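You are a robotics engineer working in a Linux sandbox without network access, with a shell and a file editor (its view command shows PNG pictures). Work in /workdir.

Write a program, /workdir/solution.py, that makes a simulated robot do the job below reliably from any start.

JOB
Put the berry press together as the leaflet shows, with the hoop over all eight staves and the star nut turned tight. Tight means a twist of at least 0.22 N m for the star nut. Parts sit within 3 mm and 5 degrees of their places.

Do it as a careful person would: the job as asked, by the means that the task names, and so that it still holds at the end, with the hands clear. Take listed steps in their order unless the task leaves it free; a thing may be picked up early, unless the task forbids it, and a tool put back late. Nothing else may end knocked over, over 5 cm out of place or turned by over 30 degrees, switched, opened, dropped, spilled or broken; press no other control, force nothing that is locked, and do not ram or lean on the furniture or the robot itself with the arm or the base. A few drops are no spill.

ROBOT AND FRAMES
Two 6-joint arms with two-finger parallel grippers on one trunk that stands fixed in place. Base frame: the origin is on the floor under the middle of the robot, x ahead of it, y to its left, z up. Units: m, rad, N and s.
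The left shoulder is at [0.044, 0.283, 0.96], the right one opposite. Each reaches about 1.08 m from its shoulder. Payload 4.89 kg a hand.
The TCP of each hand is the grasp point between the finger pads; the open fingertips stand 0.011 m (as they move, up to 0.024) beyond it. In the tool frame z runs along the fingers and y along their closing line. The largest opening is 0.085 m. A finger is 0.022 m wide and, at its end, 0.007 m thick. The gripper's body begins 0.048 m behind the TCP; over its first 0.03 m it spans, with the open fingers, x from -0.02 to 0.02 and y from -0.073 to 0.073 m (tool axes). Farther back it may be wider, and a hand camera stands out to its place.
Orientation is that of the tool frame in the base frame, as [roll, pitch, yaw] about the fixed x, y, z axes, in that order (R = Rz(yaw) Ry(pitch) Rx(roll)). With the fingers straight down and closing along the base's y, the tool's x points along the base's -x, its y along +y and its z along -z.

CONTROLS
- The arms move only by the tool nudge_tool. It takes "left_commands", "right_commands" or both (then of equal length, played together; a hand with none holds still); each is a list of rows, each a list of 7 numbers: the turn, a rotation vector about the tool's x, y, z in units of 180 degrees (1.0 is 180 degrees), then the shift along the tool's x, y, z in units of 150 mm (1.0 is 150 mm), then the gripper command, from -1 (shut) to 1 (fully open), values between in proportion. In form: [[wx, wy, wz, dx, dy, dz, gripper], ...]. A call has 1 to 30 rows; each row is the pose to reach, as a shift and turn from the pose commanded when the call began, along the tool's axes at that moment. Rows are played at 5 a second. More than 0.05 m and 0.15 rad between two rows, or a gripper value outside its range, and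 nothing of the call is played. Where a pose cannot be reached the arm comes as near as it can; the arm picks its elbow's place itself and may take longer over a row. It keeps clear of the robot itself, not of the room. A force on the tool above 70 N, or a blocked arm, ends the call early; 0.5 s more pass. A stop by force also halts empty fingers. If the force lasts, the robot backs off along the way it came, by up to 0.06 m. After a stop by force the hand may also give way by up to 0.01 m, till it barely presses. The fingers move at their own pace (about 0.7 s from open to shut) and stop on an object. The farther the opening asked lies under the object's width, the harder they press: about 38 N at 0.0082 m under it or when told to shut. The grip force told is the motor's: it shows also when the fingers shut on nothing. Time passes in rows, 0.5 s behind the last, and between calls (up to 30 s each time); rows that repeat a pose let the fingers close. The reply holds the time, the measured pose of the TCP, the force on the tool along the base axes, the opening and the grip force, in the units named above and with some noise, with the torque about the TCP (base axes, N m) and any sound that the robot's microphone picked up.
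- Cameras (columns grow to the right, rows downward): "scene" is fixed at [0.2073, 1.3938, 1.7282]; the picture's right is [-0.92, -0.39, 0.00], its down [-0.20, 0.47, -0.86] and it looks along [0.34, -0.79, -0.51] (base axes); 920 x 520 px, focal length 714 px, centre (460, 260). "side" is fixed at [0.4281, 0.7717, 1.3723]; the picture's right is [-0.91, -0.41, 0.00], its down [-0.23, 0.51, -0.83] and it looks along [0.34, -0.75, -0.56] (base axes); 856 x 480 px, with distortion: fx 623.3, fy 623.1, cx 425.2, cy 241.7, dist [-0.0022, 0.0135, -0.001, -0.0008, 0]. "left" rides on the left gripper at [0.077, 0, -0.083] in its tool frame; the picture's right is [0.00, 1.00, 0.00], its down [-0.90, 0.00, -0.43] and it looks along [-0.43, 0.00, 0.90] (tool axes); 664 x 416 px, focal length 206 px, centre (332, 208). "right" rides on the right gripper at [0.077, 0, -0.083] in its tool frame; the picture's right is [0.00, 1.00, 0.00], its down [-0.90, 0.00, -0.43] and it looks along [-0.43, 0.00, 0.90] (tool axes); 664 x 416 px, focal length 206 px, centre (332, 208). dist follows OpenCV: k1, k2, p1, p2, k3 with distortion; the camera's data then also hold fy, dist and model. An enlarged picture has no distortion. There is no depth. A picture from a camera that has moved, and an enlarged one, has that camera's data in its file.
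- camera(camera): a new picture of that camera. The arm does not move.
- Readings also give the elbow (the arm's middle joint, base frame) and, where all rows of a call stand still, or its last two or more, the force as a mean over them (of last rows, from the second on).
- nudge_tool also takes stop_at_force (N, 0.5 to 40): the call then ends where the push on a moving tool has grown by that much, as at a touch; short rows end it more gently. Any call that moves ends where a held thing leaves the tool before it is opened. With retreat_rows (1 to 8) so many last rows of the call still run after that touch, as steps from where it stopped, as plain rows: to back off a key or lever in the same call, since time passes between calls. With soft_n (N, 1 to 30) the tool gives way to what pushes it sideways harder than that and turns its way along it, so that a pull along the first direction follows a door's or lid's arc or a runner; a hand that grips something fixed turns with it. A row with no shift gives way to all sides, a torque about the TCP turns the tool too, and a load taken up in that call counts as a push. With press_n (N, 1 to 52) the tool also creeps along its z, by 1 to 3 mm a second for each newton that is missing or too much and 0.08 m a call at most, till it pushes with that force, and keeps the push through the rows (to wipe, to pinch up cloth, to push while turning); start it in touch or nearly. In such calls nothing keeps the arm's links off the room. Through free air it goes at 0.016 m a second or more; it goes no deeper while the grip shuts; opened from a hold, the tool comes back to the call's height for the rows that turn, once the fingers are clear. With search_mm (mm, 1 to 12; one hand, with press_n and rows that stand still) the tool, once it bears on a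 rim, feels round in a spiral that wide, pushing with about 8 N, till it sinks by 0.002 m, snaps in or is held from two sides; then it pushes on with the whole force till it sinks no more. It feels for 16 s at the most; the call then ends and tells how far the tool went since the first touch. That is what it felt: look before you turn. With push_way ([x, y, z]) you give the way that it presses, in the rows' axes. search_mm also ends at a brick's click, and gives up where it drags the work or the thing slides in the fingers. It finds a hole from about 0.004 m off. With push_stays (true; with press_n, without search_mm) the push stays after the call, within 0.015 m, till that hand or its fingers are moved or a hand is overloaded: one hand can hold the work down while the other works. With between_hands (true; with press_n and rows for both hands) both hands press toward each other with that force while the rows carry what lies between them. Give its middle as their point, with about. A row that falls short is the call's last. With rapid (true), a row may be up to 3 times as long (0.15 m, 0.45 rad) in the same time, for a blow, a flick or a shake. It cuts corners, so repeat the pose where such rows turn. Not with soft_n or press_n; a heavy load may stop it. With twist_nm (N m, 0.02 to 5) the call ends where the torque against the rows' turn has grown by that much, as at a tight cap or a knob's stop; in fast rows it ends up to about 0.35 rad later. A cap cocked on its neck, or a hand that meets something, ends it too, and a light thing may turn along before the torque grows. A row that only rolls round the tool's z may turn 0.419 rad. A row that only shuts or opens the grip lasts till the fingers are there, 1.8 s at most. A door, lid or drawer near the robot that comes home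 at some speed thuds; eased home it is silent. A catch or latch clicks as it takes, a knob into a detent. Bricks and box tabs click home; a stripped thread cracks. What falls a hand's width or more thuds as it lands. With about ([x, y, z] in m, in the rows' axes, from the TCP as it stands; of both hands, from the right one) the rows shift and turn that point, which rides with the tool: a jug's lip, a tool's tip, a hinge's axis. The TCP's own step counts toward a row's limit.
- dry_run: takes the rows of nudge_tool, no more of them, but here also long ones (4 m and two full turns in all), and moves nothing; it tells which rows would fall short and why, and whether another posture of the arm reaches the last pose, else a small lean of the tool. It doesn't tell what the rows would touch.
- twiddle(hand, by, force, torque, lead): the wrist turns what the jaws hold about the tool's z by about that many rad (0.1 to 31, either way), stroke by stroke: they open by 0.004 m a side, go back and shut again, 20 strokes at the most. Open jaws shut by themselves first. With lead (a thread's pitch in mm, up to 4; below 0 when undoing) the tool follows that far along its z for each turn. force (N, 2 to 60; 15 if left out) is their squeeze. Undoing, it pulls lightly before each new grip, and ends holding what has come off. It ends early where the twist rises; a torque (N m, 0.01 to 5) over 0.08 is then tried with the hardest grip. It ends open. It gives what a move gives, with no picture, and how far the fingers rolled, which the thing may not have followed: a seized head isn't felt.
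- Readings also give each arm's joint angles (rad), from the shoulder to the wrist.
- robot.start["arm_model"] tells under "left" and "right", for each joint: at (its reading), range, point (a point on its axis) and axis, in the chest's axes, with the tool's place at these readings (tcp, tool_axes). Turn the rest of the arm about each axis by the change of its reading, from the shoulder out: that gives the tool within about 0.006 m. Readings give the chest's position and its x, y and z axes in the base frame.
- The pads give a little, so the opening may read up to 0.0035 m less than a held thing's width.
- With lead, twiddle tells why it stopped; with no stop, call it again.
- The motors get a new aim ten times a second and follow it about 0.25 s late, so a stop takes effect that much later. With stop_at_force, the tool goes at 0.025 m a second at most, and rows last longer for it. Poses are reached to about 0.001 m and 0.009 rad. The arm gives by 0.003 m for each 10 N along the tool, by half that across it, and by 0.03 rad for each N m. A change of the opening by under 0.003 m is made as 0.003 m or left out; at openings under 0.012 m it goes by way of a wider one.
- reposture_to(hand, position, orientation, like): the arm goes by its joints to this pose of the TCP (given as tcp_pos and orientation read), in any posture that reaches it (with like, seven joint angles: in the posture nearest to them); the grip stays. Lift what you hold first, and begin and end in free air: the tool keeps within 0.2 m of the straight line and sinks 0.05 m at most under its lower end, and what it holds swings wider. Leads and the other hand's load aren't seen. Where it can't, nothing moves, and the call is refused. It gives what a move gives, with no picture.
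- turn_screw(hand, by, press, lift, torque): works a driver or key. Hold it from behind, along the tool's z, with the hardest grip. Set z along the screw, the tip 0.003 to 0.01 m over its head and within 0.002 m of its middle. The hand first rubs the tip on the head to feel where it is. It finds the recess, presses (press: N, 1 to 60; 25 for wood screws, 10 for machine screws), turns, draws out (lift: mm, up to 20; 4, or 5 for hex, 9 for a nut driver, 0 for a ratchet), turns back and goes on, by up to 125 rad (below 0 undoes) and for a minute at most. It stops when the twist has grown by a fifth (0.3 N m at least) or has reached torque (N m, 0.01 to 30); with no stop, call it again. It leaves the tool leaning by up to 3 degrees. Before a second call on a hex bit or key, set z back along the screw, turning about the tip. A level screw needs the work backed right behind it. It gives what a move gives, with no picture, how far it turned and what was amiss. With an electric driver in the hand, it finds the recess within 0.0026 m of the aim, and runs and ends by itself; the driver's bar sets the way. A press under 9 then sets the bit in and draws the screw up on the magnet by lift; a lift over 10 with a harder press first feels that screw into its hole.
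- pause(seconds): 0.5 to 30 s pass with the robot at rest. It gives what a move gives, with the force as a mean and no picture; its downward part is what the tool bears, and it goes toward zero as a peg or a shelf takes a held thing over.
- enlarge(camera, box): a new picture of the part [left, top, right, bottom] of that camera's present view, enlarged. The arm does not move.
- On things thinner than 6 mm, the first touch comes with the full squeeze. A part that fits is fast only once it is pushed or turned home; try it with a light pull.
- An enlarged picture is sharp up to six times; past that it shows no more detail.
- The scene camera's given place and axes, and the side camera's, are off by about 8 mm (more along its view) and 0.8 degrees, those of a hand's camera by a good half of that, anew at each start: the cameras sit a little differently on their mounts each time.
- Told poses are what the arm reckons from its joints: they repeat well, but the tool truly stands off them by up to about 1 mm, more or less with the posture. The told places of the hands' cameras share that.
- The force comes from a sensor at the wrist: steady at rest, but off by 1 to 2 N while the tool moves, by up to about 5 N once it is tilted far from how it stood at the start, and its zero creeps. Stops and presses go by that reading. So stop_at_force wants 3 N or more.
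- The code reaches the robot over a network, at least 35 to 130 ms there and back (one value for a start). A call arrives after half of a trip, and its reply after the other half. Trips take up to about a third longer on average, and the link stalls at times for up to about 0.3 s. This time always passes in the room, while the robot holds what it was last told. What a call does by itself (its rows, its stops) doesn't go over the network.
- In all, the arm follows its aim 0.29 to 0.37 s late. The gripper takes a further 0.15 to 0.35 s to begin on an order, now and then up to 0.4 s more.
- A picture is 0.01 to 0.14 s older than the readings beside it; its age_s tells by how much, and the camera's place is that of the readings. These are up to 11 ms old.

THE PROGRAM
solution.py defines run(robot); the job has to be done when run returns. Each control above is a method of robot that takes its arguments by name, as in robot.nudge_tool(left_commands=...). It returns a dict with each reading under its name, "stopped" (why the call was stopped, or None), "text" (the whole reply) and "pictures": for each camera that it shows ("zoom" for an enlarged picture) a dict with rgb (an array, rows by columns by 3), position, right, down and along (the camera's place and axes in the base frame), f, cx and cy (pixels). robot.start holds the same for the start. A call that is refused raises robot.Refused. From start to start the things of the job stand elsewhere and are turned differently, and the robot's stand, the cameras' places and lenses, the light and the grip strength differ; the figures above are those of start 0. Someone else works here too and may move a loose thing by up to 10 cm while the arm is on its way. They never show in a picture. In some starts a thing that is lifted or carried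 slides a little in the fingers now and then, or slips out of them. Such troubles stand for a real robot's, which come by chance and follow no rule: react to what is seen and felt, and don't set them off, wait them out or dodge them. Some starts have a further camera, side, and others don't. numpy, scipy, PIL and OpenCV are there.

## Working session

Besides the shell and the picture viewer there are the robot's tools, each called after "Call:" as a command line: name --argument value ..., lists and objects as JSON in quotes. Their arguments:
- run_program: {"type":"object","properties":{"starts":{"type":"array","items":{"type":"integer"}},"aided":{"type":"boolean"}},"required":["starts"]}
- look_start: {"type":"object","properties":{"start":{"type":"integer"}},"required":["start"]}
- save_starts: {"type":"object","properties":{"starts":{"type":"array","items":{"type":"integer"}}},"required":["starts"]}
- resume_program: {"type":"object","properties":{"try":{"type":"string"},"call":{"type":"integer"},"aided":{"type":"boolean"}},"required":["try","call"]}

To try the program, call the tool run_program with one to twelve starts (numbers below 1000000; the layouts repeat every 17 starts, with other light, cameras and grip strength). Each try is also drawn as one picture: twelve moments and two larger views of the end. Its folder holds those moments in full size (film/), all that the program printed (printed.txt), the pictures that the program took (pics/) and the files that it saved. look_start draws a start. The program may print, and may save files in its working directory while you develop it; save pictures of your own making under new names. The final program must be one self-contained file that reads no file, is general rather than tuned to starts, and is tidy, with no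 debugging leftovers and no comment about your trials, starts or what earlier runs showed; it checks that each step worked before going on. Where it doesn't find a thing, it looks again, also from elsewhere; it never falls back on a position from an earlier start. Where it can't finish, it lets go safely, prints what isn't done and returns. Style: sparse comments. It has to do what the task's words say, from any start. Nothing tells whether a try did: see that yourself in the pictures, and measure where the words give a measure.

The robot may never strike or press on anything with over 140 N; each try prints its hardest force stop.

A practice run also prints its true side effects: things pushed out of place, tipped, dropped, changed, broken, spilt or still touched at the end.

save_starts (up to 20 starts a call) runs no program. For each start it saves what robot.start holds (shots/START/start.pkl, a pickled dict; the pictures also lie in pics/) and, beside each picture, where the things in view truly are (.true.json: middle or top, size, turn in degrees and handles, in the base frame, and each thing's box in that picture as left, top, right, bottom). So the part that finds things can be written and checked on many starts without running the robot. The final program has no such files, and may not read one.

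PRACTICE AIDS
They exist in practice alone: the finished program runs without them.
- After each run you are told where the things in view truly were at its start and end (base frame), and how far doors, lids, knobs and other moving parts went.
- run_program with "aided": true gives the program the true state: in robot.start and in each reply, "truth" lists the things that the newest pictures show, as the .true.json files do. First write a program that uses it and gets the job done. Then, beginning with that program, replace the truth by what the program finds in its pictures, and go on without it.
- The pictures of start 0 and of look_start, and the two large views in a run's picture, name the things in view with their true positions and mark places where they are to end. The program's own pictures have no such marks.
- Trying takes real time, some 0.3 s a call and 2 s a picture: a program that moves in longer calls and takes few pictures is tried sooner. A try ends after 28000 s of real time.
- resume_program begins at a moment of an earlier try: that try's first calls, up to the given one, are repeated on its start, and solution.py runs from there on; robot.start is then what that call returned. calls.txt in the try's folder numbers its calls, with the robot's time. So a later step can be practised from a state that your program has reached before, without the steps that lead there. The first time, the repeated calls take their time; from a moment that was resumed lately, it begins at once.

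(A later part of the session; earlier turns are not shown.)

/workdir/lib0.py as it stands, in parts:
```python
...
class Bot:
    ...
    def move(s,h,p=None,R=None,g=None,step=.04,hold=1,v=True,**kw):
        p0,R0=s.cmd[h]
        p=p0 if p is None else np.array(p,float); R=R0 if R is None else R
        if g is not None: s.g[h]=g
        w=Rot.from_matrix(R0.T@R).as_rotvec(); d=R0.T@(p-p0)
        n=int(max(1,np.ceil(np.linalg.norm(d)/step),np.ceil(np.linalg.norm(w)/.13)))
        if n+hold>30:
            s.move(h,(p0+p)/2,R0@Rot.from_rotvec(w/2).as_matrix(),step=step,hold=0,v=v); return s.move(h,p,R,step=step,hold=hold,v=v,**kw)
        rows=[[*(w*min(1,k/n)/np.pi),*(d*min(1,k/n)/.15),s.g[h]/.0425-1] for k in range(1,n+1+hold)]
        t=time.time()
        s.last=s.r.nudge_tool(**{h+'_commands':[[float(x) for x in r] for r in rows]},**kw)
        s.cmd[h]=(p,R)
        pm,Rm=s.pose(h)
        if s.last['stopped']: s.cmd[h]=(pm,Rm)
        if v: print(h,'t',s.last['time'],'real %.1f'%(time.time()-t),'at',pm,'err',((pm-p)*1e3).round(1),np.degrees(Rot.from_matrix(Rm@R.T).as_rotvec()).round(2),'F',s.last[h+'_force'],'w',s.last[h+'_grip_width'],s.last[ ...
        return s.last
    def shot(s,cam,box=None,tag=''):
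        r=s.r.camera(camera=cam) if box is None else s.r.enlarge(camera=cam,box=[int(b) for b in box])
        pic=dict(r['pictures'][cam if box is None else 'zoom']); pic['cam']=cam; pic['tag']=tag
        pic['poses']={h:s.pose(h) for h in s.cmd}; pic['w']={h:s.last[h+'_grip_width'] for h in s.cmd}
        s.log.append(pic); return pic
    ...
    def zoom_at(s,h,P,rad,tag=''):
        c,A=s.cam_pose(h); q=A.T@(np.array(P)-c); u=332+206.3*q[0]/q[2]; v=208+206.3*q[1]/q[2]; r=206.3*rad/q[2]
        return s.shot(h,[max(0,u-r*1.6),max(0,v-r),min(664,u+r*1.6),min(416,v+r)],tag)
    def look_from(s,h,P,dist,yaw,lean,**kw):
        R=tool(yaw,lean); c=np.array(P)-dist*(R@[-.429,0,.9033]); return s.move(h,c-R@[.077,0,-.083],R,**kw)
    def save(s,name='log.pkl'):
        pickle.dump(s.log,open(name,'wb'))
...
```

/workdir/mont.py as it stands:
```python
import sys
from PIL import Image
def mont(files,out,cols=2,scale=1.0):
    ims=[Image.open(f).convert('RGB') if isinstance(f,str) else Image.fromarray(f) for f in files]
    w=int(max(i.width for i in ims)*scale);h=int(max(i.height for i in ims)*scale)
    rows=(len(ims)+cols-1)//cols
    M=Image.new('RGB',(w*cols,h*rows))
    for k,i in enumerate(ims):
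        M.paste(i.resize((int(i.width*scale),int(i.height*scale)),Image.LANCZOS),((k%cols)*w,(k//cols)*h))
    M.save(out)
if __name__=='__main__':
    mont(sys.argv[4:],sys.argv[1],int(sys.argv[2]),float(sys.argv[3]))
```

Call:
run_program --starts '[0]' --aided true

```text
start 0: the program ran to its end; ended at 22 s after 20 calls; force stops 0; side effects: none; picture: runs/004_start0/film.png
truly, at the start (base frame, m): oak stave middle [0.667, 0.29, 0.79], turned -90.0 degrees; oak stave middle [0.713, 0.29, 0.79], turned -90.0 degrees; oak stave middle [0.759, 0.29, 0.79], turned -90.0 degrees; oak stave middle [0.805, 0.29, 0.79], turned -90.0 degrees; oak stave middle [0.667, 0.22, 0.79], turned -90.0 degrees; oak stave middle [0.713, 0.22, 0.79], turned -90.0 degrees; oak stave middle [0.759, 0.22, 0.79], turned -90.0 degrees; oak stave middle [0.805, 0.22, 0.79], turned -90.0 degrees; drain plate middle [0.584, 0.129, 0.751], turned 10.0 degrees; basket hoop middle [0.857, -0.194, 0.75], turned -98.0 degrees; pressing plate middle [0.903, 0.385, 0.771], turned -136.0 degrees; oak block middle [0.669, -0.128, 0.75], turned 21.0 degrees; oak block middle [0.665, -0.426, 0.75], turned 178.0 degrees; thrust collar middle [0.764, -0.408, 0.748], turned 79.0 degrees; star nut middle [0.652, -0.251, 0.752], turned -138.0 degrees; press pan middle [0.755, 0.05, 0.839], turned -90.0 degrees
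truly, at the end (base frame, m): oak stave middle [0.667, 0.29, 0.79], turned -90.0 degrees; oak stave middle [0.713, 0.29, 0.79], turned -90.0 degrees; oak stave middle [0.759, 0.29, 0.79], turned -90.0 degrees; oak stave middle [0.805, 0.29, 0.79], turned -90.0 degrees; oak stave middle [0.667, 0.22, 0.79], turned -90.0 degrees; oak stave middle [0.713, 0.22, 0.79], turned -90.0 degrees; oak stave middle [0.759, 0.22, 0.79], turned -90.0 degrees; oak stave middle [0.805, 0.22, 0.79], turned -90.0 degrees; drain plate middle [0.584, 0.129, 0.751], turned 10.0 degrees; basket hoop middle [0.857, -0.194, 0.75], turned -98.0 degrees; pressing plate middle [0.903, 0.385, 0.771], turned -136.0 degrees; oak block middle [0.669, -0.128, 0.75], turned 21.0 degrees; oak block middle [0.665, -0.426, 0.75], turned 178.0 degrees; thrust collar middle [0.764, -0.408, 0.748], turned 79.0 degrees; star nut middle [0.652, -0.251, 0.752], turned -138.0 degrees; press pan middle [0.755, 0.05, 0.839], turned -90.0 degrees
-0.3504  1.08  ] err [-0.3 -0.4  0. ] [ 0.07  0.   -0.  ] F [0.3, 0.2, 0.1] w 0.0851 0.1 None []
time: 1.7
left_tcp_pos: [0.5988, 0.2229, 1.0553]
left_orientation: [-3.141, -0.001, 3.141]
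left_force: [0.1, -0.1, 0.0]
left_ft_torque: [0.01, 0.02, 0.01]
left_grip_width: 0.0851
left_gripper_force: 0.1
left_joint angles: [0.113, 0.176, 0.0, 1.602, 1.777, 1.569, 0.113]
left_elbow: [0.133, 0.4048, 1.3778]
right_tcp_pos: [0.5497, -0.3504, 1.08]
right_orientation: [3.14, 0.0, -3.141]
right_force: [0.3, 0.2, 0.1]
right_ft_torque: [-0.02, 0.05, 0.01]
right_grip_width: 0.0851
right_gripper_force: 0.1
right_joint angles: [-0.133, -0.024, 0.0, 1.756, 1.73, 1.569, -0.134]
right_elbow: [0.051, -0.412, 1.3851]
right joints allow a turn about the tool's z of: [3.142, -2.793]
chest position: [0.0001, 0.0001, 0.9598]
chest axes: [[1.0, 0.0, 0.0], [0.0, 1.0, 0.0], [0.0, 0.0, 1.0]]
dict_keys(['stopped', 'text', 'time', 'left_tcp_pos', 'left_orientation', 'left_force', 'left_ft_torque', 'left_grip_width', 'left_gripper_force', 'left_joint angles', 'left_elbow', 'right_tcp_pos', 'right_orientation', 'right_force', 'right_ft_torque', 'right_grip_width', 'right_gripper_force', 'right_joint angles', 'right_elbow', "right joints allow a turn about the tool's z of", 'chest position', 'chest axes', 'truth', 'pictures'])
left t 3.5 real 0.8 at [0.7004 0.1502 1.0794] err [ 0.4  0.2 -0.6] [0. 0. 0.] F [0.3, 0.0, 0.1] w 0.0851 0.0 None []
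left t 5.2 real 0.8 at [0.7801 0.0815 1.0125] err [-37.5  31.5  30.3] [-0.09 -8.1  -0.06] F [0.6, -0.1, 0.6] w 0.0851 0.0 None []
[0.248, 1.122, 0.0, 0.115, 0.951, 1.499, 0.236]
left t 9.4 real 1.6 at [0.7183 0.093  1.0056] err [-36.7  31.3  21.5] [-0.17 -7.76  0.16] F [-0.2, 0.2, 0.1] w 0.0851 0.0 None []
[0.23, 0.489, 0.0, 1.368, 2.032, 1.429, 1.805]
left t 12.4 real 1.2 at [0.7036 0.0657 0.9976] err [-36.1  31.   19.6] [ 0.13 -7.84  0.2 ] F [0.3, -0.2, 0.4] w 0.0851 0.1 None []
[0.335, 0.532, 0.0, 1.302, 1.963, 1.618, 1.122]
left t 15.4 real 1.3 at [0.6404 0.0813 0.9593] err [-31.7  31.3  10.3] [-0.07 -7.79  0.17] F [0.1, 0.4, 0.0] w 0.0851 0.1 None []
[0.393, 0.367, 0.0, 1.822, 2.642, 1.751, 0.354]
left t 18.4 real 1.2 at [0.6829 0.1189 0.9824] err [-34.2  31.   16.2] [-0.24 -7.72  0.12] F [-0.5, 0.0, -0.2] w 0.0851 0.1 None []
[0.232, 0.38, 0.0, 1.632, 2.295, 1.506, -0.55]
left t 21.4 real 1.2 at [0.7187 0.1029 0.9997] err [-36.3  31.2  21.7] [ 0.06 -7.83  0.06] F [0.2, -0.2, 0.3] w 0.0851 0.0 None []
[0.278, 0.52, 0.0, 1.314, 1.965, 1.609, -1.295]
```

```bash
cd /workdir; P=runs/004_start0/pics; ls $P runs/004_start0; python3 mont.py /tmp/a.png 3 1 $P/00{4,6,8}_zoom.png $P/010_zoom.png $P/012_zoom.png $P/007_left.png
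```

```text
runs/004_start0:
calls.txt
film
film.png
log.pkl
pics
printed.txt
solution.py

runs/004_start0/pics:
000_left.json
000_left.png
000_right.json
000_right.png
000_scene.json
000_scene.png
000_side.json
000_side.png
005_left.json
005_left.png
006_zoom.json
006_zoom.png
008_left.json
008_left.png
009_zoom.json
009_zoom.png
012_left.json
012_left.png
013_zoom.json
013_zoom.png
015_left.json
015_left.png
016_zoom.json
016_zoom.png
019_left.json
019_left.png
020_zoom.json
020_zoom.png
022_left.json
022_left.png
023_zoom.json
023_zoom.pngTraceback (most recent call last):
  File "/workdir/mont.py", line 12, in <module>
    mont(sys.argv[4:],sys.argv[1],int(sys.argv[2]),float(sys.argv[3]))
    ~~~~^^^^^^^^^^^^^^^^^^^^^^^^^^^^^^^^^^^^^^^^^^^^^^^^^^^^^^^^^^^^^^
  File "/workdir/mont.py", line 4, in mont
    ims=[Image.open(f).convert('RGB') if isinstance(f,str) else Image.fromarray(f) for f in files]
         ~~~~~~~~~~^^^
    fp = builtins.open(filename, "rb")
FileNotFoundError: [Errno 2] No such file or directory: 'runs/004_start0/pics/004_zoom.png'
```

View /tmp/a.png

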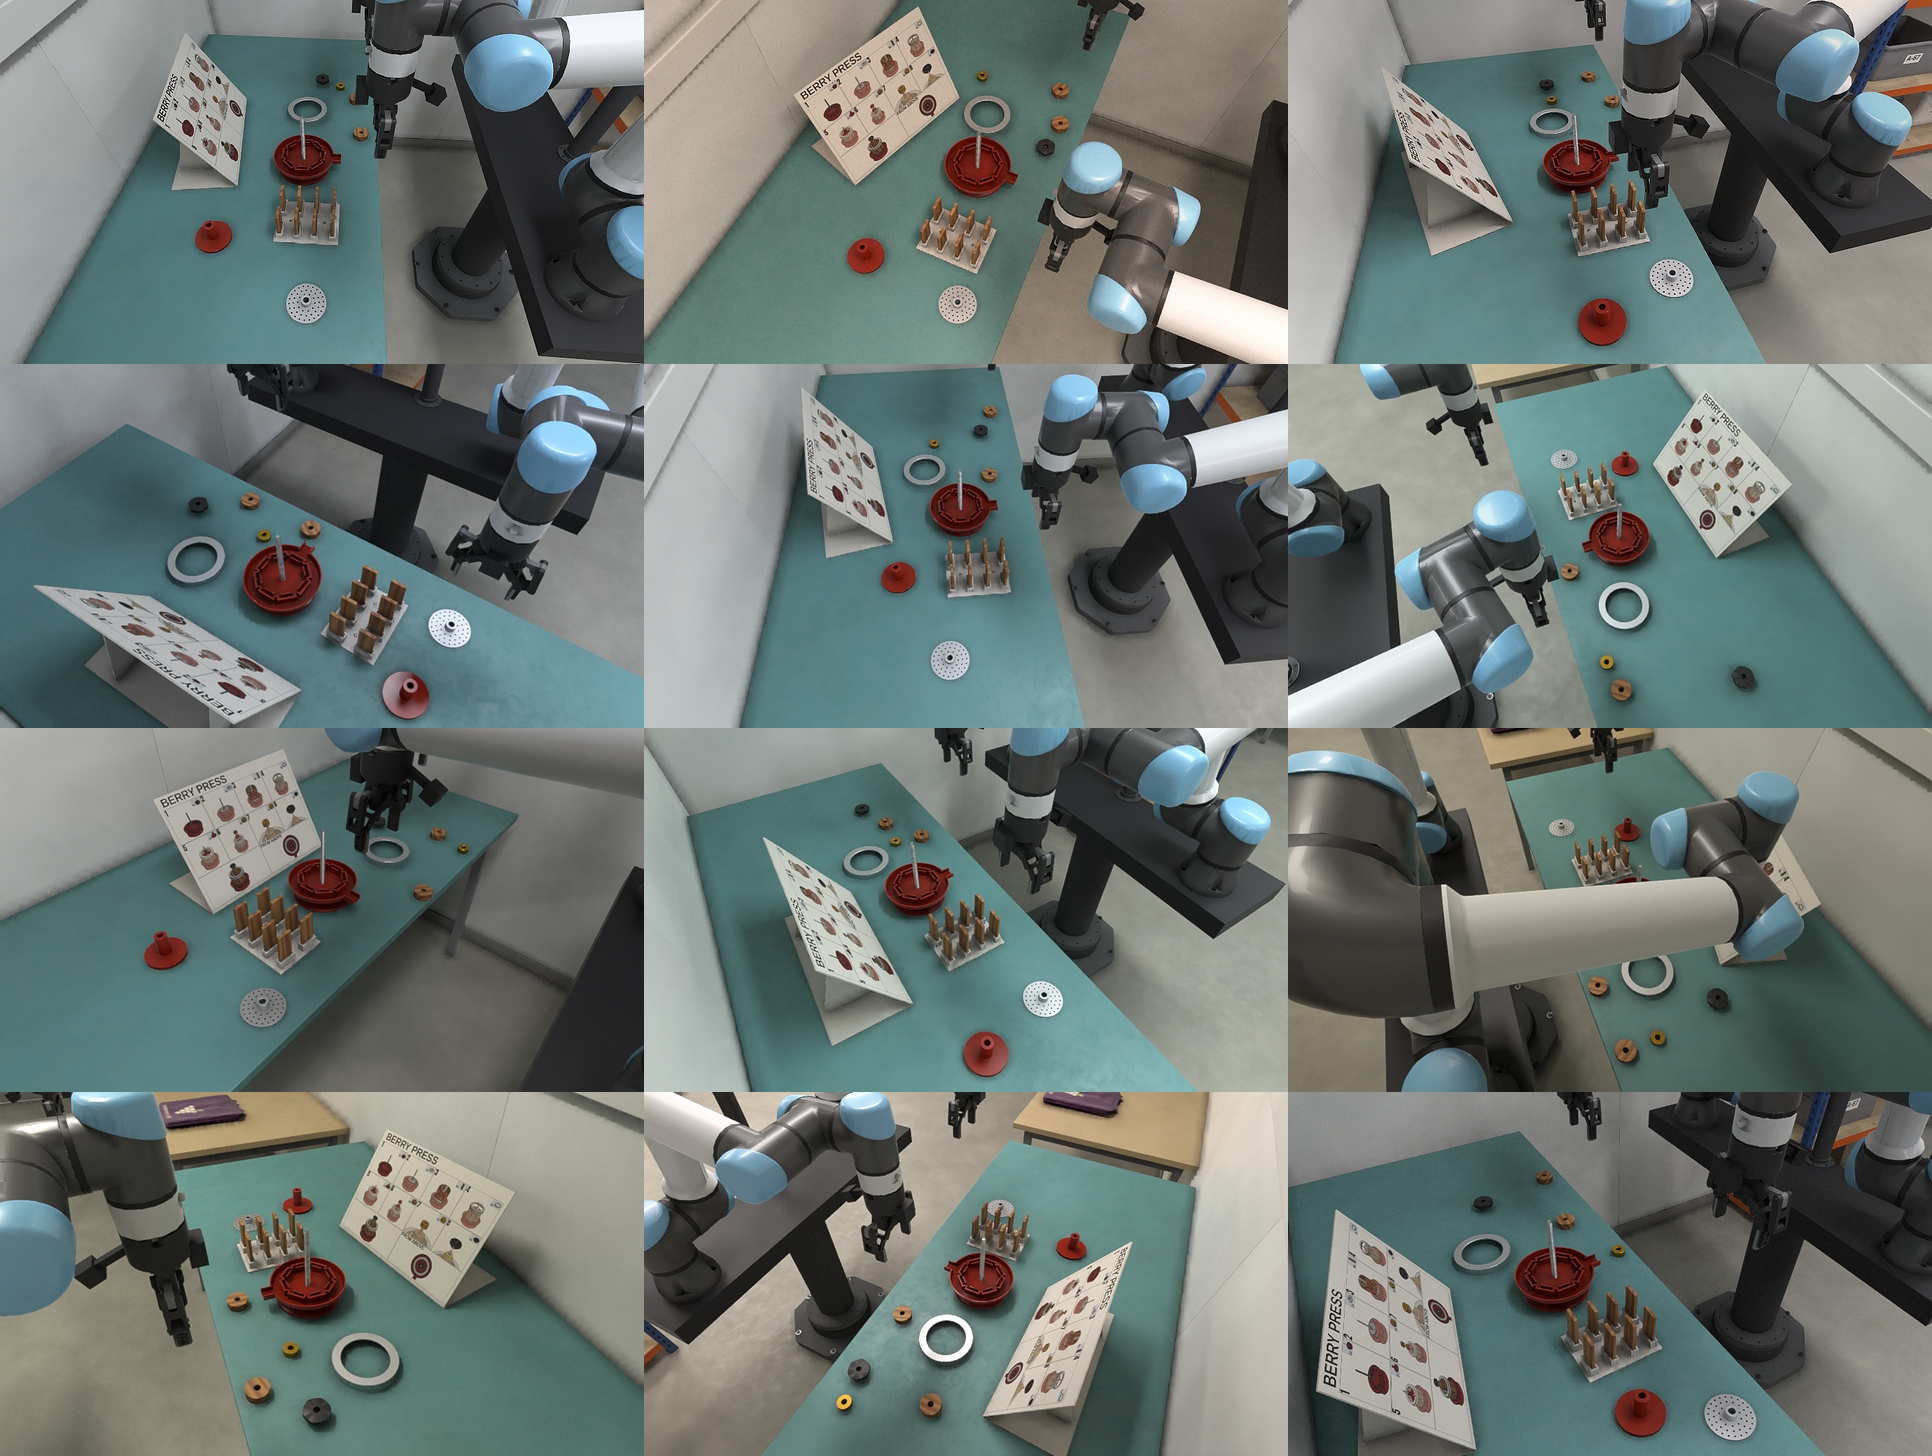

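```bash
cd /workdir; P=runs/004_start0/pics; rm /tmp/a.png; python3 mont.py /tmp/a.png 2 1 $P/009_zoom.png $P/013_zoom.png $P/016_zoom.png $P/016_zoom.png; python3 mont.py /tmp/a.png 2 1 $P/009_zoom.png $P/013_zoom.png $P/016_zoom.png $P/015_left.png
```

```text
(no output)
```

View /tmp/a.png

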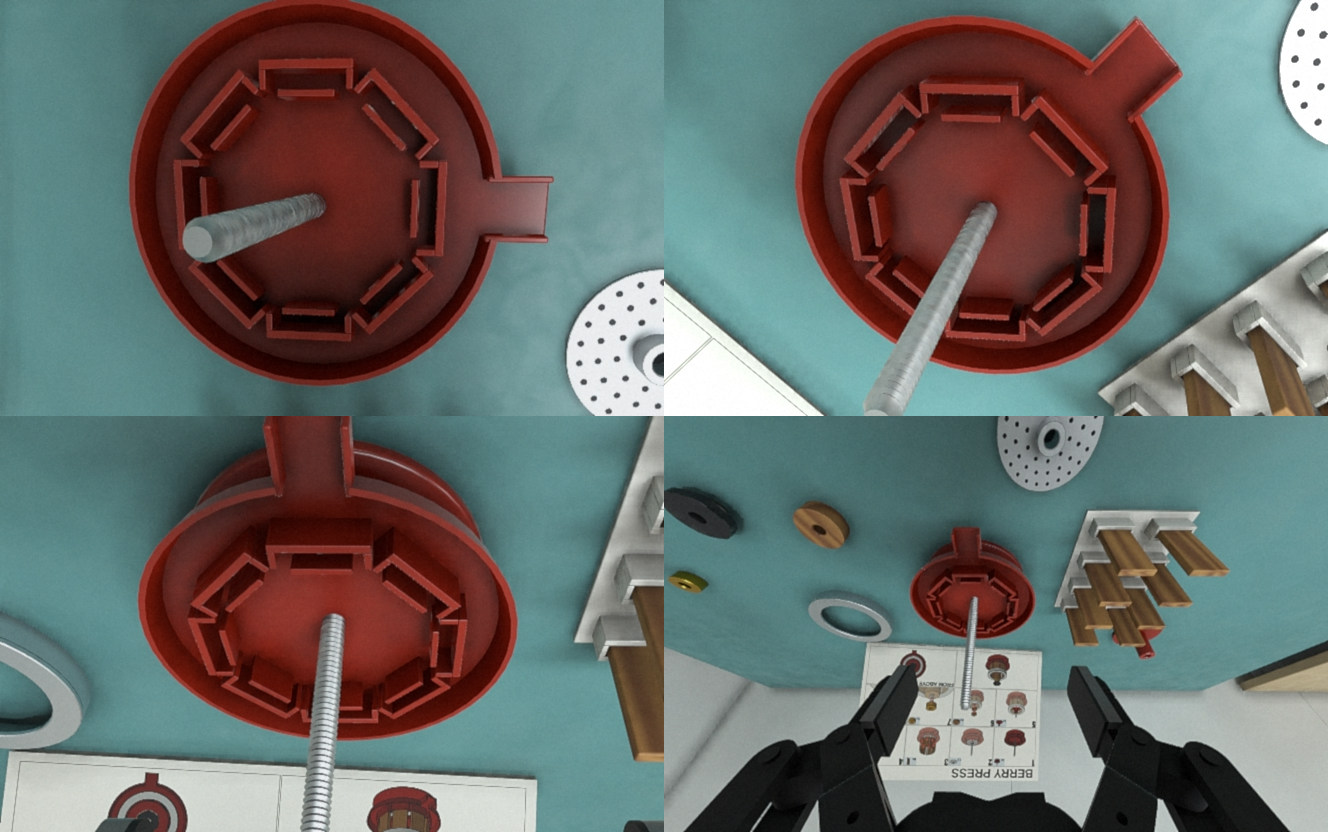

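```bash
cd /workdir; cat > kin.py <<'E'
import numpy as np
from scipy.spatial.transform import Rotation as Rot
DOWN=np.diag([-1.,1.,-1.])
def tool(yaw=0.,lean=0.):
    return Rot.from_euler('z',yaw,degrees=True).as_matrix()@Rot.from_euler('y',-lean,degrees=True).as_matrix()@DOWN
def ik(h,p,R):
    s=1 if h=='left' else -1
    B=np.array([.06,.42*s,.96]); W2=np.array(p)-.2422*R[:,2]-B
    D=np.hypot(*W2[:2]); psi=np.arctan2(W2[1],W2[0])+s*np.arcsin(.134/D)
    hd=np.array([np.cos(psi),np.sin(psi),0]); a=np.array([-hd[1],hd[0],0])
    u=np.cross(R[:,2],a); sn=np.linalg.norm(u); u/=sn
    W1=W2-.0997*u; r=W1@hd; z=W1[2]; L=np.hypot(r,z)
    q6=np.arctan2(u@R[:,1],-u@R[:,0])
    return .8172-L, np.degrees(q6), np.degrees(np.arcsin(sn)), -s*psi, np.arccos(np.clip((L*L-.425**2-.3922**2)/2/.425/.3922,-1,1))
if __name__=='__main__':
    print(ik('left',[.5987,.223,1.0553],tool()),ik('right',[.5066,-.2398,1.0321],tool()))
    print(ik('left',[0.7183,0.093,1.0056],Rot.from_euler('y',-7.76,degrees=True).as_matrix()@tool(90,-10)))
    for pan in((.855,0),(.855,.05),(.805,.1),(.805,.05),(.755,-.05),(.555,-.05),(.655,.15)):
        print('pan',pan)
        for h in('left','right'):
          for lean in (0,20,30,45,55):
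            o=[]
            for k in range(8):
                ph=k*45; c=np.array([*pan,0])+[.055*np.cos(np.radians(ph)),.055*np.sin(np.radians(ph)),.90]
                o.append(max(ik(h,c,tool(ph+sg*90,lean))[0] for sg in(1,-1)))
            rk=[max(ik(h,[pan[0]+x,pan[1]+y,.86],tool(sg*90,lean))[0] for sg in(1,-1)) for y in(.17,.24) for x in(-.088,-.042,.004,.05)]
            print('  ',h[0],lean,(np.array(o)*1e3).astype(int),'rack',(np.array(rk)*1e3).astype(int))
E
python3 kin.py | head -46
```

```text
(np.float64(0.2482643055767061), np.float64(-6.577173135950956), np.float64(90.0), np.float64(0.11479332669606482), np.float64(1.6030724275016937)) (np.float64(0.33714119539596255), np.float64(5.818055562105759), np.float64(90.0), np.float64(0.10154422562271492), np.float64(1.8880240792414407))
(np.float64(0.18277542166190752), np.float64(-103.24446667876514), np.float64(82.03406706602114), np.float64(0.23104275268495172), np.float64(1.3652278880377429))
pan (0.855, 0)
   l 0 [-41 -10  31  58  54  21 -19 -44] rack [163 120  76  32 183 139  94  50]
   l 20 [ -3  70 109  85  96 105  54 -20] rack [190 145 100  55 202 156 111  65]
   l 30 [ 13 105 142  97 115 142  84 -10] rack [200 155 110  64 208 163 117  71]
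   l 45 [ 34 145 178 109 139 183 117   0] rack [212 166 120  74 214 168 122  76]
   l 55 [ 45 160 190 114 151 199 128   4] rack [216 170 124  78 214 168 122  76]
   r 0 [-41 -44 -19  21  54  58  31 -10] rack [  -6  -42  -78 -115  -52  -86 -121 -157]
   r 20 [ -3 -20  54 105  96  85 109  70] rack [  47    9  -28  -67    5  -31  -67 -105]
   r 30 [ 13 -10  84 142 115  97 142 105] rack [ 71  32  -6 -46  30  -6 -44 -83]
   r 45 [ 34   0 117 183 139 109 178 145] rack [ 99  59  18 -22  59  21 -17 -57]
   r 55 [ 45   4 128 199 151 114 190 160] rack [110  69  29 -12  69  31  -7 -47]
pan (0.855, 0.05)
   l 0 [-20   8  50  79  77  45   4 -22] rack [178 134  90  45 194 149 104  59]
   l 20 [ 13  88 130 111 115 129  80   5] rack [199 154 108  63 206 160 115  69]
   l 30 [ 28 123 164 124 132 165 112  17] rack [207 161 115  70 210 164 118  72]
   l 45 [ 47 163 201 139 154 207 146  30] rack [214 168 122  76 211 165 119  73]
   l 55 [ 56 177 214 143 164 222 157  34] rack [215 169 123  77 207 162 116  71]
   r 0 [-64 -69 -45  -5  29  35   9 -32] rack [ -39  -73 -108 -145  -87 -120 -154 -188]
   r 20 [-22 -49  25  79  75  58  85  50] rack [  17  -18  -56  -94  -27  -62  -98 -134]
   r 30 [ -4 -41  55 116  96  67 117  85] rack [  42    4  -33  -72   -1  -37  -74 -111]
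   r 45 [ 18 -31  87 157 122  78 152 125] rack [ 70  32  -6 -46  27  -8 -46 -84]
   r 55 [ 30 -28  97 173 134  82 163 140] rack [ 81  42   3 -36  38   1 -36 -74]
pan (0.805, 0.1)
   l 0 [ 43  72 113 143 143 112  71  43] rack [238 194 149 104 250 205 160 114]
   l 20 [ 75 151 195 178 178 195 148  73] rack [254 209 163 118 256 211 165 120]
   l 30 [ 88 186 230 192 194 232 181  86] rack [259 214 168 122 257 211 166 120]
   l 45 [105 226 269 208 213 275 216 100] rack [262 216 171 125 252 207 162 117]
   l 55 [114 241 282 213 223 291 228 104] rack [259 214 168 123 244 200 156 111]
   r 0 [-47 -55 -34   5  41  51  27 -13] rack [ -38  -70 -103 -137  -89 -120 -152 -184]
   r 20 [  0 -41  33  91  93  67 100  70] rack [  23  -11  -46  -82  -26  -58  -92 -126]
   r 30 [ 20 -35  61 128 117  73 131 106] rack [  49   14  -21  -58    1  -32  -66 -101]
   r 45 [ 46 -29  91 169 146  80 164 147] rack [ 80  43   6 -31  32  -1 -37 -73]
   r 55 [ 58 -27 100 185 159  83 174 163] rack [ 90  54  16 -21  42   8 -27 -63]
pan (0.805, 0.05)
   l 0 [ 24  54  95 124 121  88  47  21] rack [225 182 138  94 242 198 153 108]
   l 20 [ 60 135 176 154 161 173 122  47] rack [248 203 158 112 256 210 164 119]
   l 30 [ 75 170 209 166 179 210 154  58] rack [256 211 165 119 259 214 168 122]
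   l 45 [ 95 211 247 180 202 252 188  70] rack [264 218 172 126 260 215 169 123]
   l 55 [105 226 259 184 214 268 199  74] rack [265 219 173 127 256 211 166 120]
   r 0 [-21 -27  -5  35  70  77  52  11] rack [  -2  -36  -70 -105  -52  -84 -117 -151]
   r 20 [ 22  -9  65 120 118  98 128  94] rack [ 56  20 -15 -53   9 -24 -59 -95]
   r 30 [ 41  -2  94 157 140 106 159 130] rack [ 82  45   8 -30  36   1 -34 -70]
   r 45 [ 65   5 125 199 168 115 194 171] rack [111  74  35  -3  66  31  -5 -43]
   r 55 [ 77   8 135 215 181 119 205 187] rack [122  85  46   6  77  41   4 -33]
```

```bash
cd /workdir; python3 - <<'E'
s=open('lib0.py').read()
s=s.replace("if s.last['stopped']: s.cmd[h]=(pm,Rm)","if s.last['stopped'] or np.linalg.norm(pm-p)>.004: s.cmd[h]=(pm,Rm)")
open('lib0.py','w').write(s)
E
cat > t1.py <<'E'
def run(robot):
    b=Bot(robot)
    P=np.array([.55,.15,1.08])
    b.move('left',P,tool(90,0),hold=4)
    b.move('right',[.55,-.25,1.08],tool(90,0))
    b.look_from('right',P+[0,0,.05],.35,90,64.6,hold=4)
    for g in(.085,.05,.024,.008,0):
        b.move('left',g=g,hold=8)
        b.zoom_at('right',P+[0,0,.05],.09,'grip')
        b.shot('left',None,'self')
        b.shot('left',[182,150,482,337],'selfz')
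    b.move('left',P,tool(0,0),hold=4)
    b.zoom_at('right',P+[0,0,.05],.09,'grip')
    b.zoom_at('right',P+[0,0,.12],.2,'grip')
    b.move('right',[.55,-.3,1.08],tool(0,0))
    pan=np.array([.755,.05,.79])
    b.move('left',[.70,.15,1.08],g=.085)
    for yaw,lean,dist in((0,-12,.28),(90,-20,.30),(45,0,.30),(0,20,.32),(-45,10,.3),(-90,-10,.3),(-90,25,.3),(-150,0,.3),(130,10,.3)):
        if yaw==130: b.move('left',[.70,.15,1.08],tool(0,0))
        b.look_from('left',pan+tool(yaw,0)@[-.03,0,0],dist,yaw,lean,hold=4)
        b.shot('left',None,'pan'); b.zoom_at('left',pan+[0,0,.02],.11,'panz')
    b.save()
E
cat lib0.py t1.py > solution.py
```

```text
(no output)
```

Call:
run_program --starts '[0]' --aided true

```text
start 0: the program ran to its end; ended at 74 s after 56 calls; force stops 0; side effects: none; picture: runs/005_start0/film.png
truly, at the start (base frame, m): oak stave middle [0.667, 0.29, 0.79], turned -90.0 degrees; oak stave middle [0.713, 0.29, 0.79], turned -90.0 degrees; oak stave middle [0.759, 0.29, 0.79], turned -90.0 degrees; oak stave middle [0.805, 0.29, 0.79], turned -90.0 degrees; oak stave middle [0.667, 0.22, 0.79], turned -90.0 degrees; oak stave middle [0.713, 0.22, 0.79], turned -90.0 degrees; oak stave middle [0.759, 0.22, 0.79], turned -90.0 degrees; oak stave middle [0.805, 0.22, 0.79], turned -90.0 degrees; drain plate middle [0.584, 0.129, 0.751], turned 10.0 degrees; basket hoop middle [0.857, -0.194, 0.75], turned -98.0 degrees; pressing plate middle [0.903, 0.385, 0.771], turned -136.0 degrees; oak block middle [0.669, -0.128, 0.75], turned 21.0 degrees; oak block middle [0.665, -0.426, 0.75], turned 178.0 degrees; thrust collar middle [0.764, -0.408, 0.748], turned 79.0 degrees; star nut middle [0.652, -0.251, 0.752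], turned -138.0 degrees; press pan middle [0.755, 0.05, 0.839], turned -90.0 degrees
truly, at the end (base frame, m): oak stave middle [0.667, 0.29, 0.79], turned -90.0 degrees; oak stave middle [0.713, 0.29, 0.79], turned -90.0 degrees; oak stave middle [0.759, 0.29, 0.79], turned -90.0 degrees; oak stave middle [0.805, 0.29, 0.79], turned -90.0 degrees; oak stave middle [0.667, 0.22, 0.79], turned -90.0 degrees; oak stave middle [0.713, 0.22, 0.79], turned -90.0 degrees; oak stave middle [0.759, 0.22, 0.79], turned -90.0 degrees; oak stave middle [0.805, 0.22, 0.79], turned -90.0 degrees; drain plate middle [0.584, 0.129, 0.751], turned 10.0 degrees; basket hoop middle [0.857, -0.194, 0.75], turned -98.0 degrees; pressing plate middle [0.903, 0.385, 0.771], turned -136.0 degrees; oak block middle [0.669, -0.128, 0.75], turned 21.0 degrees; oak block middle [0.665, -0.426, 0.75], turned 178.0 degrees; thrust collar middle [0.764, -0.408, 0.748], turned 79.0 degrees; star nut middle [0.652, -0.251, 0.752], turned -138.0 degrees; press pan middle [0.755, 0.05, 0.839], turned -90.0 degrees
r [ 0.  -0.1 -0.1] [0.23 0.09 0.22] F [0.2, -0.6, 1.0] w 0.0851 0.1 None []
right t 11.0 real 1.9 at [ 0.5501 -0.0924  1.1644] err [ 0.1 -0.4  0.5] [-0.2  -0.01 -0.04] F [4.4, -2.2, 0.3] w 0.0851 0.1 None []
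left t 13.5 real 0.9 at [0.5506 0.1501 1.0799] err [ 0.6  0.1 -0.1] [ 0.11  0.21 -0.01] F [0.0, 0.1, 0.1] w 0.0851 0.0 None []
left t 17.0 real 1.1 at [0.5506 0.1501 1.0799] err [ 0.6  0.1 -0.1] [ 0.11  0.21 -0.01] F [0.0, 0.3, 0.2] w 0.0503 0.1 None []
left t 20.6 real 1.1 at [0.5505 0.1501 1.0799] err [ 0.5  0.1 -0.1] [ 0.11  0.21 -0.01] F [-0.1, 0.0, 0.5] w 0.0244 0.1 None []
left t 23.9 real 1.4 at [0.5505 0.1501 1.0799] err [ 0.5  0.1 -0.1] [ 0.11  0.21 -0.01] F [-0.1, 0.2, 0.0] w 0.0089 0.1 None []
left t 27.0 real 1.2 at [0.5506 0.1501 1.0799] err [ 0.6  0.1 -0.1] [ 0.11  0.21 -0.01] F [-0.3, 0.3, 0.5] w 0.0 30.5 None []
left t 31.5 real 2.3 at [0.5504 0.1499 1.0804] err [ 0.4 -0.1  0.4] [-0.02  0.   -0.02] F [-0.3, -0.2, 0.2] w 0.0 30.9 None []
right t 35.7 real 2.0 at [ 0.5502 -0.3     1.0801] err [0.2 0.  0.1] [ 0.09 -0.11 -0.02] F [0.1, 0.0, 1.3] w 0.0851 0.1 None []
left t 37.5 real 1.6 at [0.7005 0.1502 1.0795] err [ 0.5  0.2 -0.5] [-0.09  0.17 -0.03] F [-0.4, 0.2, 0.2] w 0.0851 0.0 None []
left t 40.0 real 1.2 at [0.7782 0.0501 0.9653] err [0.  0.1 0.1] [ 0.09 -0.03  0.07] F [0.0, 0.2, 0.7] w 0.0851 0.0 None []
left t 44.4 real 2.0 at [0.755  0.0962 0.9841] err [ 0.   0.5 -0.2] [-0.11 -0.03 -0.  ] F [-0.3, -0.3, 0.6] w 0.0851 0.1 None []
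left t 47.6 real 1.9 at [0.7398 0.0345 0.978 ] err [ 0.1 -0.2  0. ] [-0.02 -0.02  0.13] F [0.0, 0.3, 0.4] w 0.0851 0.0 None []
left t 50.8 real 1.2 at [0.6583 0.0506 0.9632] err [0.4 0.6 0.2] [-0.19  0.23  0.25] F [0.6, -0.2, -0.4] w 0.0851 0.0 None []
left t 54.0 real 1.3 at [0.7166 0.0885 0.9665] err [-0.5  0.6  0.3] [ 0.09  0.04 -0.01] F [-0.7, -0.6, 0.0] w 0.0851 0.0 None []
left t 57.2 real 1.3 at [0.7555 0.0386 0.984 ] err [ 0.5  0.3 -0.1] [-0.03 -0.03 -0.11] F [0.2, 0.3, 0.4] w 0.0851 0.0 None []
left t 60.0 real 1.0 at [0.7555 0.1465 0.9385] err [ 0.5  0.2 -0. ] [ 0.08  0.19 -0.19] F [-0.6, -0.4, 0.4] w 0.0851 0.1 None []
left t 63.6 real 1.3 at [0.774  0.0609 0.9778] err [ 0.2  0.1 -0.2] [ 0.08  0.05 -0.09] F [0.0, -0.1, 0.4] w 0.0851 0.0 None []
left t 69.0 real 2.0 at [0.7    0.1504 1.0803] err [0.  0.4 0.3] [ 0.03 -0.11  0.09] F [-0.2, -0.1, 0.5] w 0.0851 0.1 None []
left t 74.1 real 2.5 at [0.7893 0.0091 0.9667] err [-0.1  0.1  0.5] [ 0.03 -0.09  0.08] F [0.6, -0.2, 0.1] w 0.0851 0.0 None []
```

```bash
cd /workdir; cat > /tmp/g.py <<'E'
import pickle,numpy as np,cv2,sys
sys.path.insert(0,'/workdir')
from mont import mont
L=pickle.load(open('runs/005_start0/log.pkl','rb'))
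ims=[]
for p in L:
    if p['tag']!='grip': continue
    im=np.clip((p['rgb']/255.)**.55*255,0,255).astype(np.uint8).copy()
    P,R=p['poses']['left']
    ax=R[:,1] if abs(R[0,1])>.5 else R[:,0]
    def pr(X):
        d=X-p['position']; return (int(round(p['cx']+p['f']*(d@p['right'])/(d@p['along']))),int(round(p['cy']+p['f']*(d@p['down'])/(d@p['along']))))
    big=len(ims)==6
    for a in np.arange(-.1,.101,.02):
        for z in np.arange(-.3 if big else -.14,.041,.02):
            cv2.circle(im,pr(P+a*ax+z*R[:,2]),3 if abs(a)+abs(z)<1e-6 else 1,(255,0,0),-1)
    ims.append(np.ascontiguousarray(im[::-1,::-1]))
mont([ims[i] for i in(0,1,2,3,5,6)],'/tmp/a.png',2,1.2)
E
python3 /tmp/g.py
```

```text
(no output)
```

View /tmp/a.png

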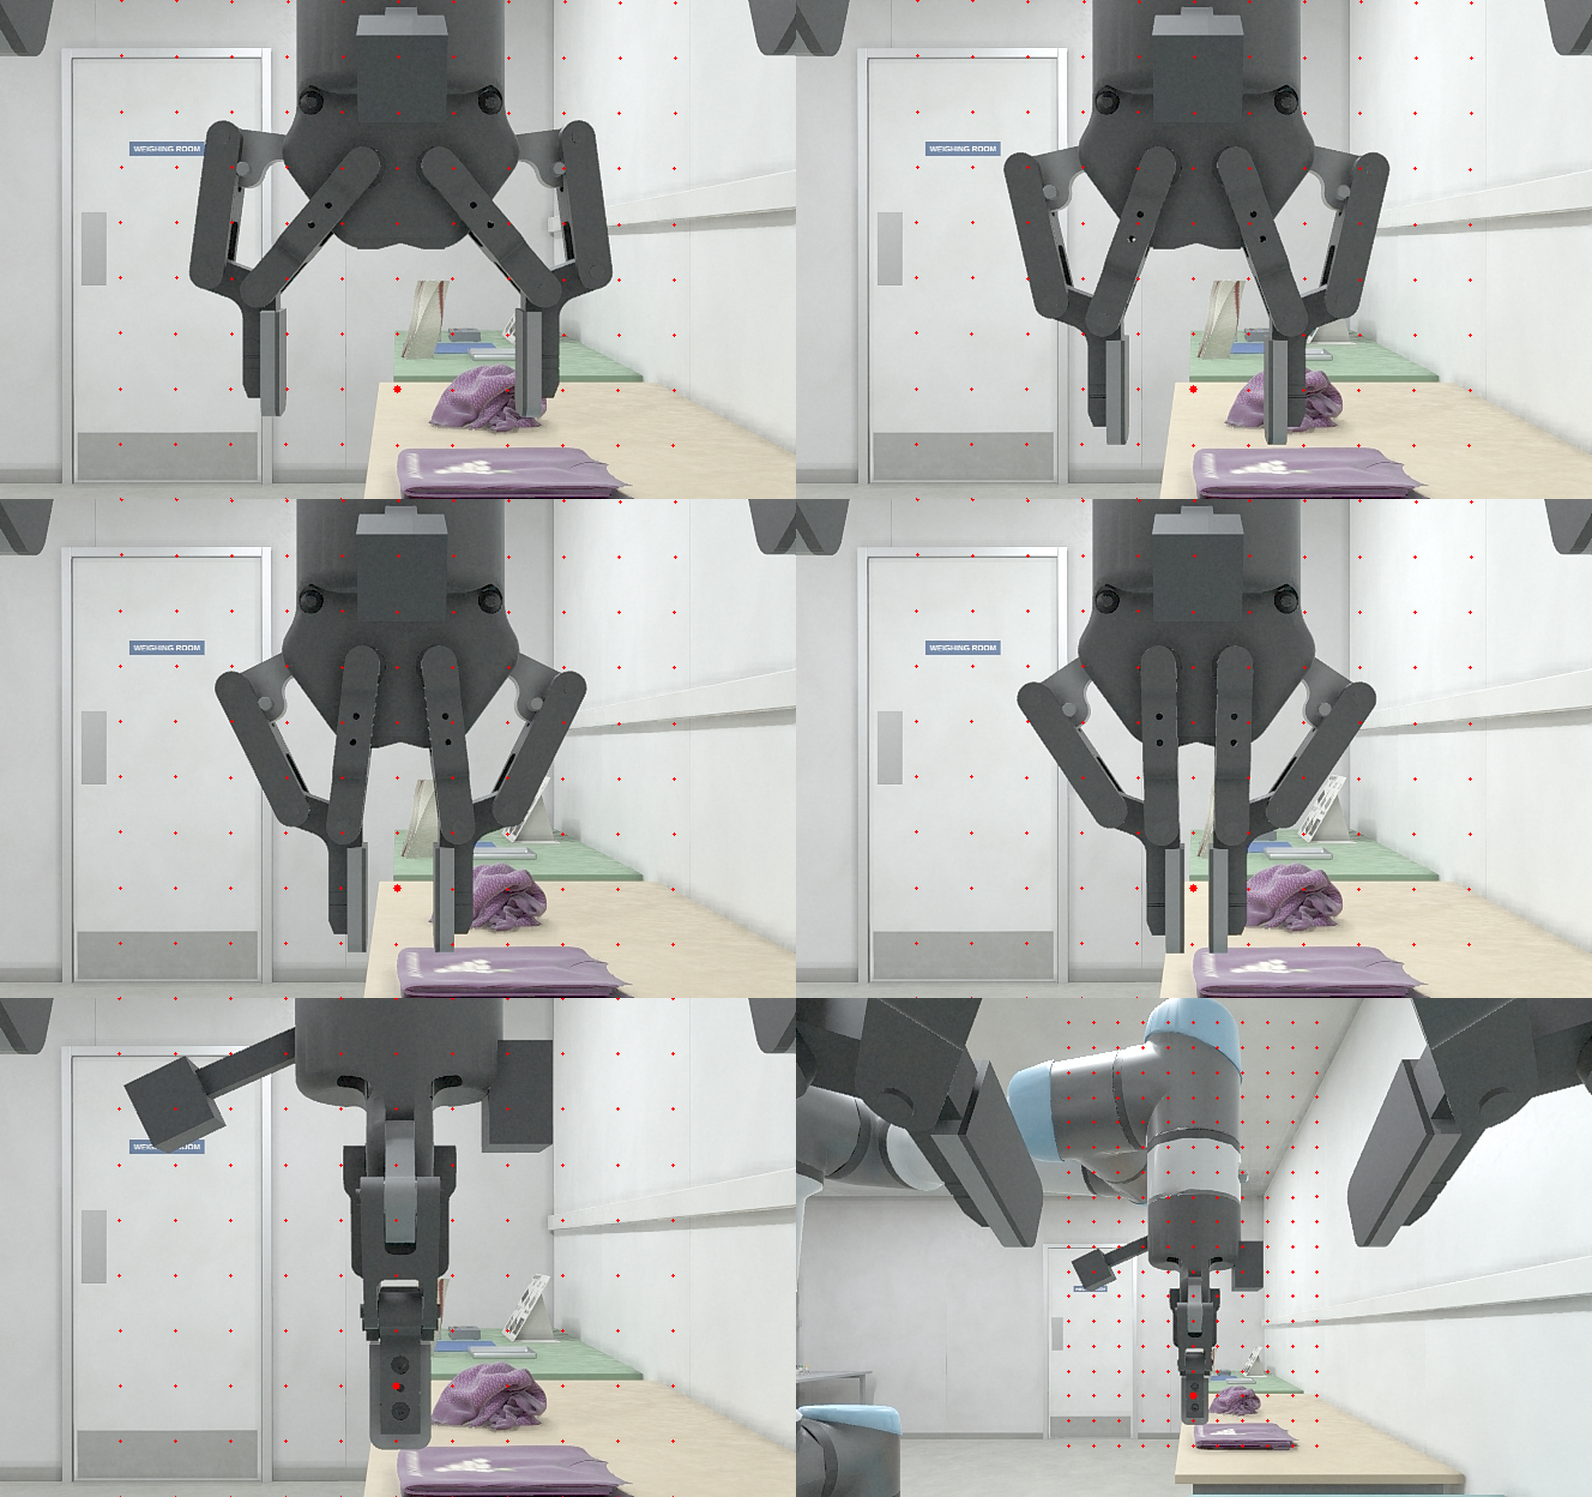

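```bash
cd /workdir; cat > /tmp/g.py <<'E'
import pickle,numpy as np,cv2,sys
sys.path.insert(0,'/workdir')
from mont import mont
L=pickle.load(open('runs/005_start0/log.pkl','rb'))
Z=[p for p in L if p['tag']=='panz']
for p in L:
    if p['tag'] in('panz','selfz'):
        P,R=p['poses'][p['cam']]
        print(p['tag'],p['f'],p['cx'],p['cy'],(R.T@(p['position']-P)).round(4),(R.T@p['along']).round(4),(R.T@p['right']).round(4))
S=[p for p in L if p['tag']=='selfz']
g=lambda im:np.clip((im/255.)**.7*255,0,255).astype(np.uint8)
mont([g(Z[1]['rgb']),g(Z[6]['rgb']),g(S[0]['rgb']),g(S[2]['rgb'])],'/tmp/a.png',2,1.3)
import glob
for s in glob.glob('shots/*/start.pkl'):
    st=pickle.load(open(s,'rb'))
    for h in('left','right'):
        if set(st['pictures'][h])-{'rgb','position','right','down','along','f','cx','cy','age_s'}: print(s,st['pictures'][h].keys())
E
python3 /tmp/g.py
```

```text
selfz 456.5 332.0 129.4 [ 0.0752  0.0006 -0.0828] [-0.4311 -0.0011  0.9023] [-4.0e-04  1.0e+00  1.1e-03]
selfz 456.5 332.0 129.4 [ 0.0752  0.0006 -0.0828] [-0.4311 -0.0011  0.9023] [-4.0e-04  1.0e+00  1.1e-03]
selfz 456.5 332.0 129.4 [ 0.0752  0.0005 -0.0828] [-0.4311 -0.0012  0.9023] [-4.0e-04  1.0e+00  1.1e-03]
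selfz 456.5 332.0 129.4 [ 0.0753  0.0005 -0.0828] [-0.4311 -0.0012  0.9023] [-4.0e-04  1.0e+00  1.1e-03]
selfz 456.5 332.0 129.4 [ 0.0752  0.0006 -0.0828] [-0.4311 -0.0012  0.9023] [-4.0e-04  1.0e+00  1.1e-03]
panz 478.9 334.3 255.6 [ 0.0769  0.0017 -0.0827] [-0.4305  0.0012  0.9026] [-6.0e-04  1.0e+00 -1.6e-03]
panz 522.7 332.0 262.5 [ 0.0752 -0.0003 -0.0835] [-4.319e-01  9.000e-04  9.020e-01] [ 1.e-04  1.e+00 -1.e-03]
panz 507.3 332.0 243.7 [ 0.0753  0.0015 -0.083 ] [-4.313e-01 -4.000e-04  9.021e-01] [-2.0000e-03  1.0001e+00 -6.0000e-04]
panz 536.3 333.3 221.0 [ 0.0771  0.0021 -0.0829] [-4.308e-01 -5.000e-04  9.025e-01] [-2.e-03  1.e+00 -3.e-04]
panz 503.5 334.4 232.4 [ 0.0779  0.001  -0.0831] [-4.292e-01  8.000e-04  9.033e-01] [ 4.e-04  1.e+00 -8.e-04]
panz 514.9 334.5 252.9 [ 0.0783 -0.0001 -0.0829] [-4.284e-01 -3.000e-04  9.036e-01] [-1.e-04  1.e+00  2.e-04]
panz 498.0 333.2 215.2 [ 0.0786 -0.0001 -0.0837] [-4.294e-01  4.000e-04  9.031e-01] [ 0.e+00  1.e+00 -4.e-04]
panz 507.3 332.0 243.7 [ 0.0776 -0.0016 -0.0829] [-0.4295 -0.0015  0.903 ] [-1.000e-04  9.999e-01  1.600e-03]
panz 501.7 333.2 234.8 [ 0.0755 -0.0011 -0.0825] [-4.325e-01 -6.000e-04  9.017e-01] [1.e-04 1.e+00 7.e-04]
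```

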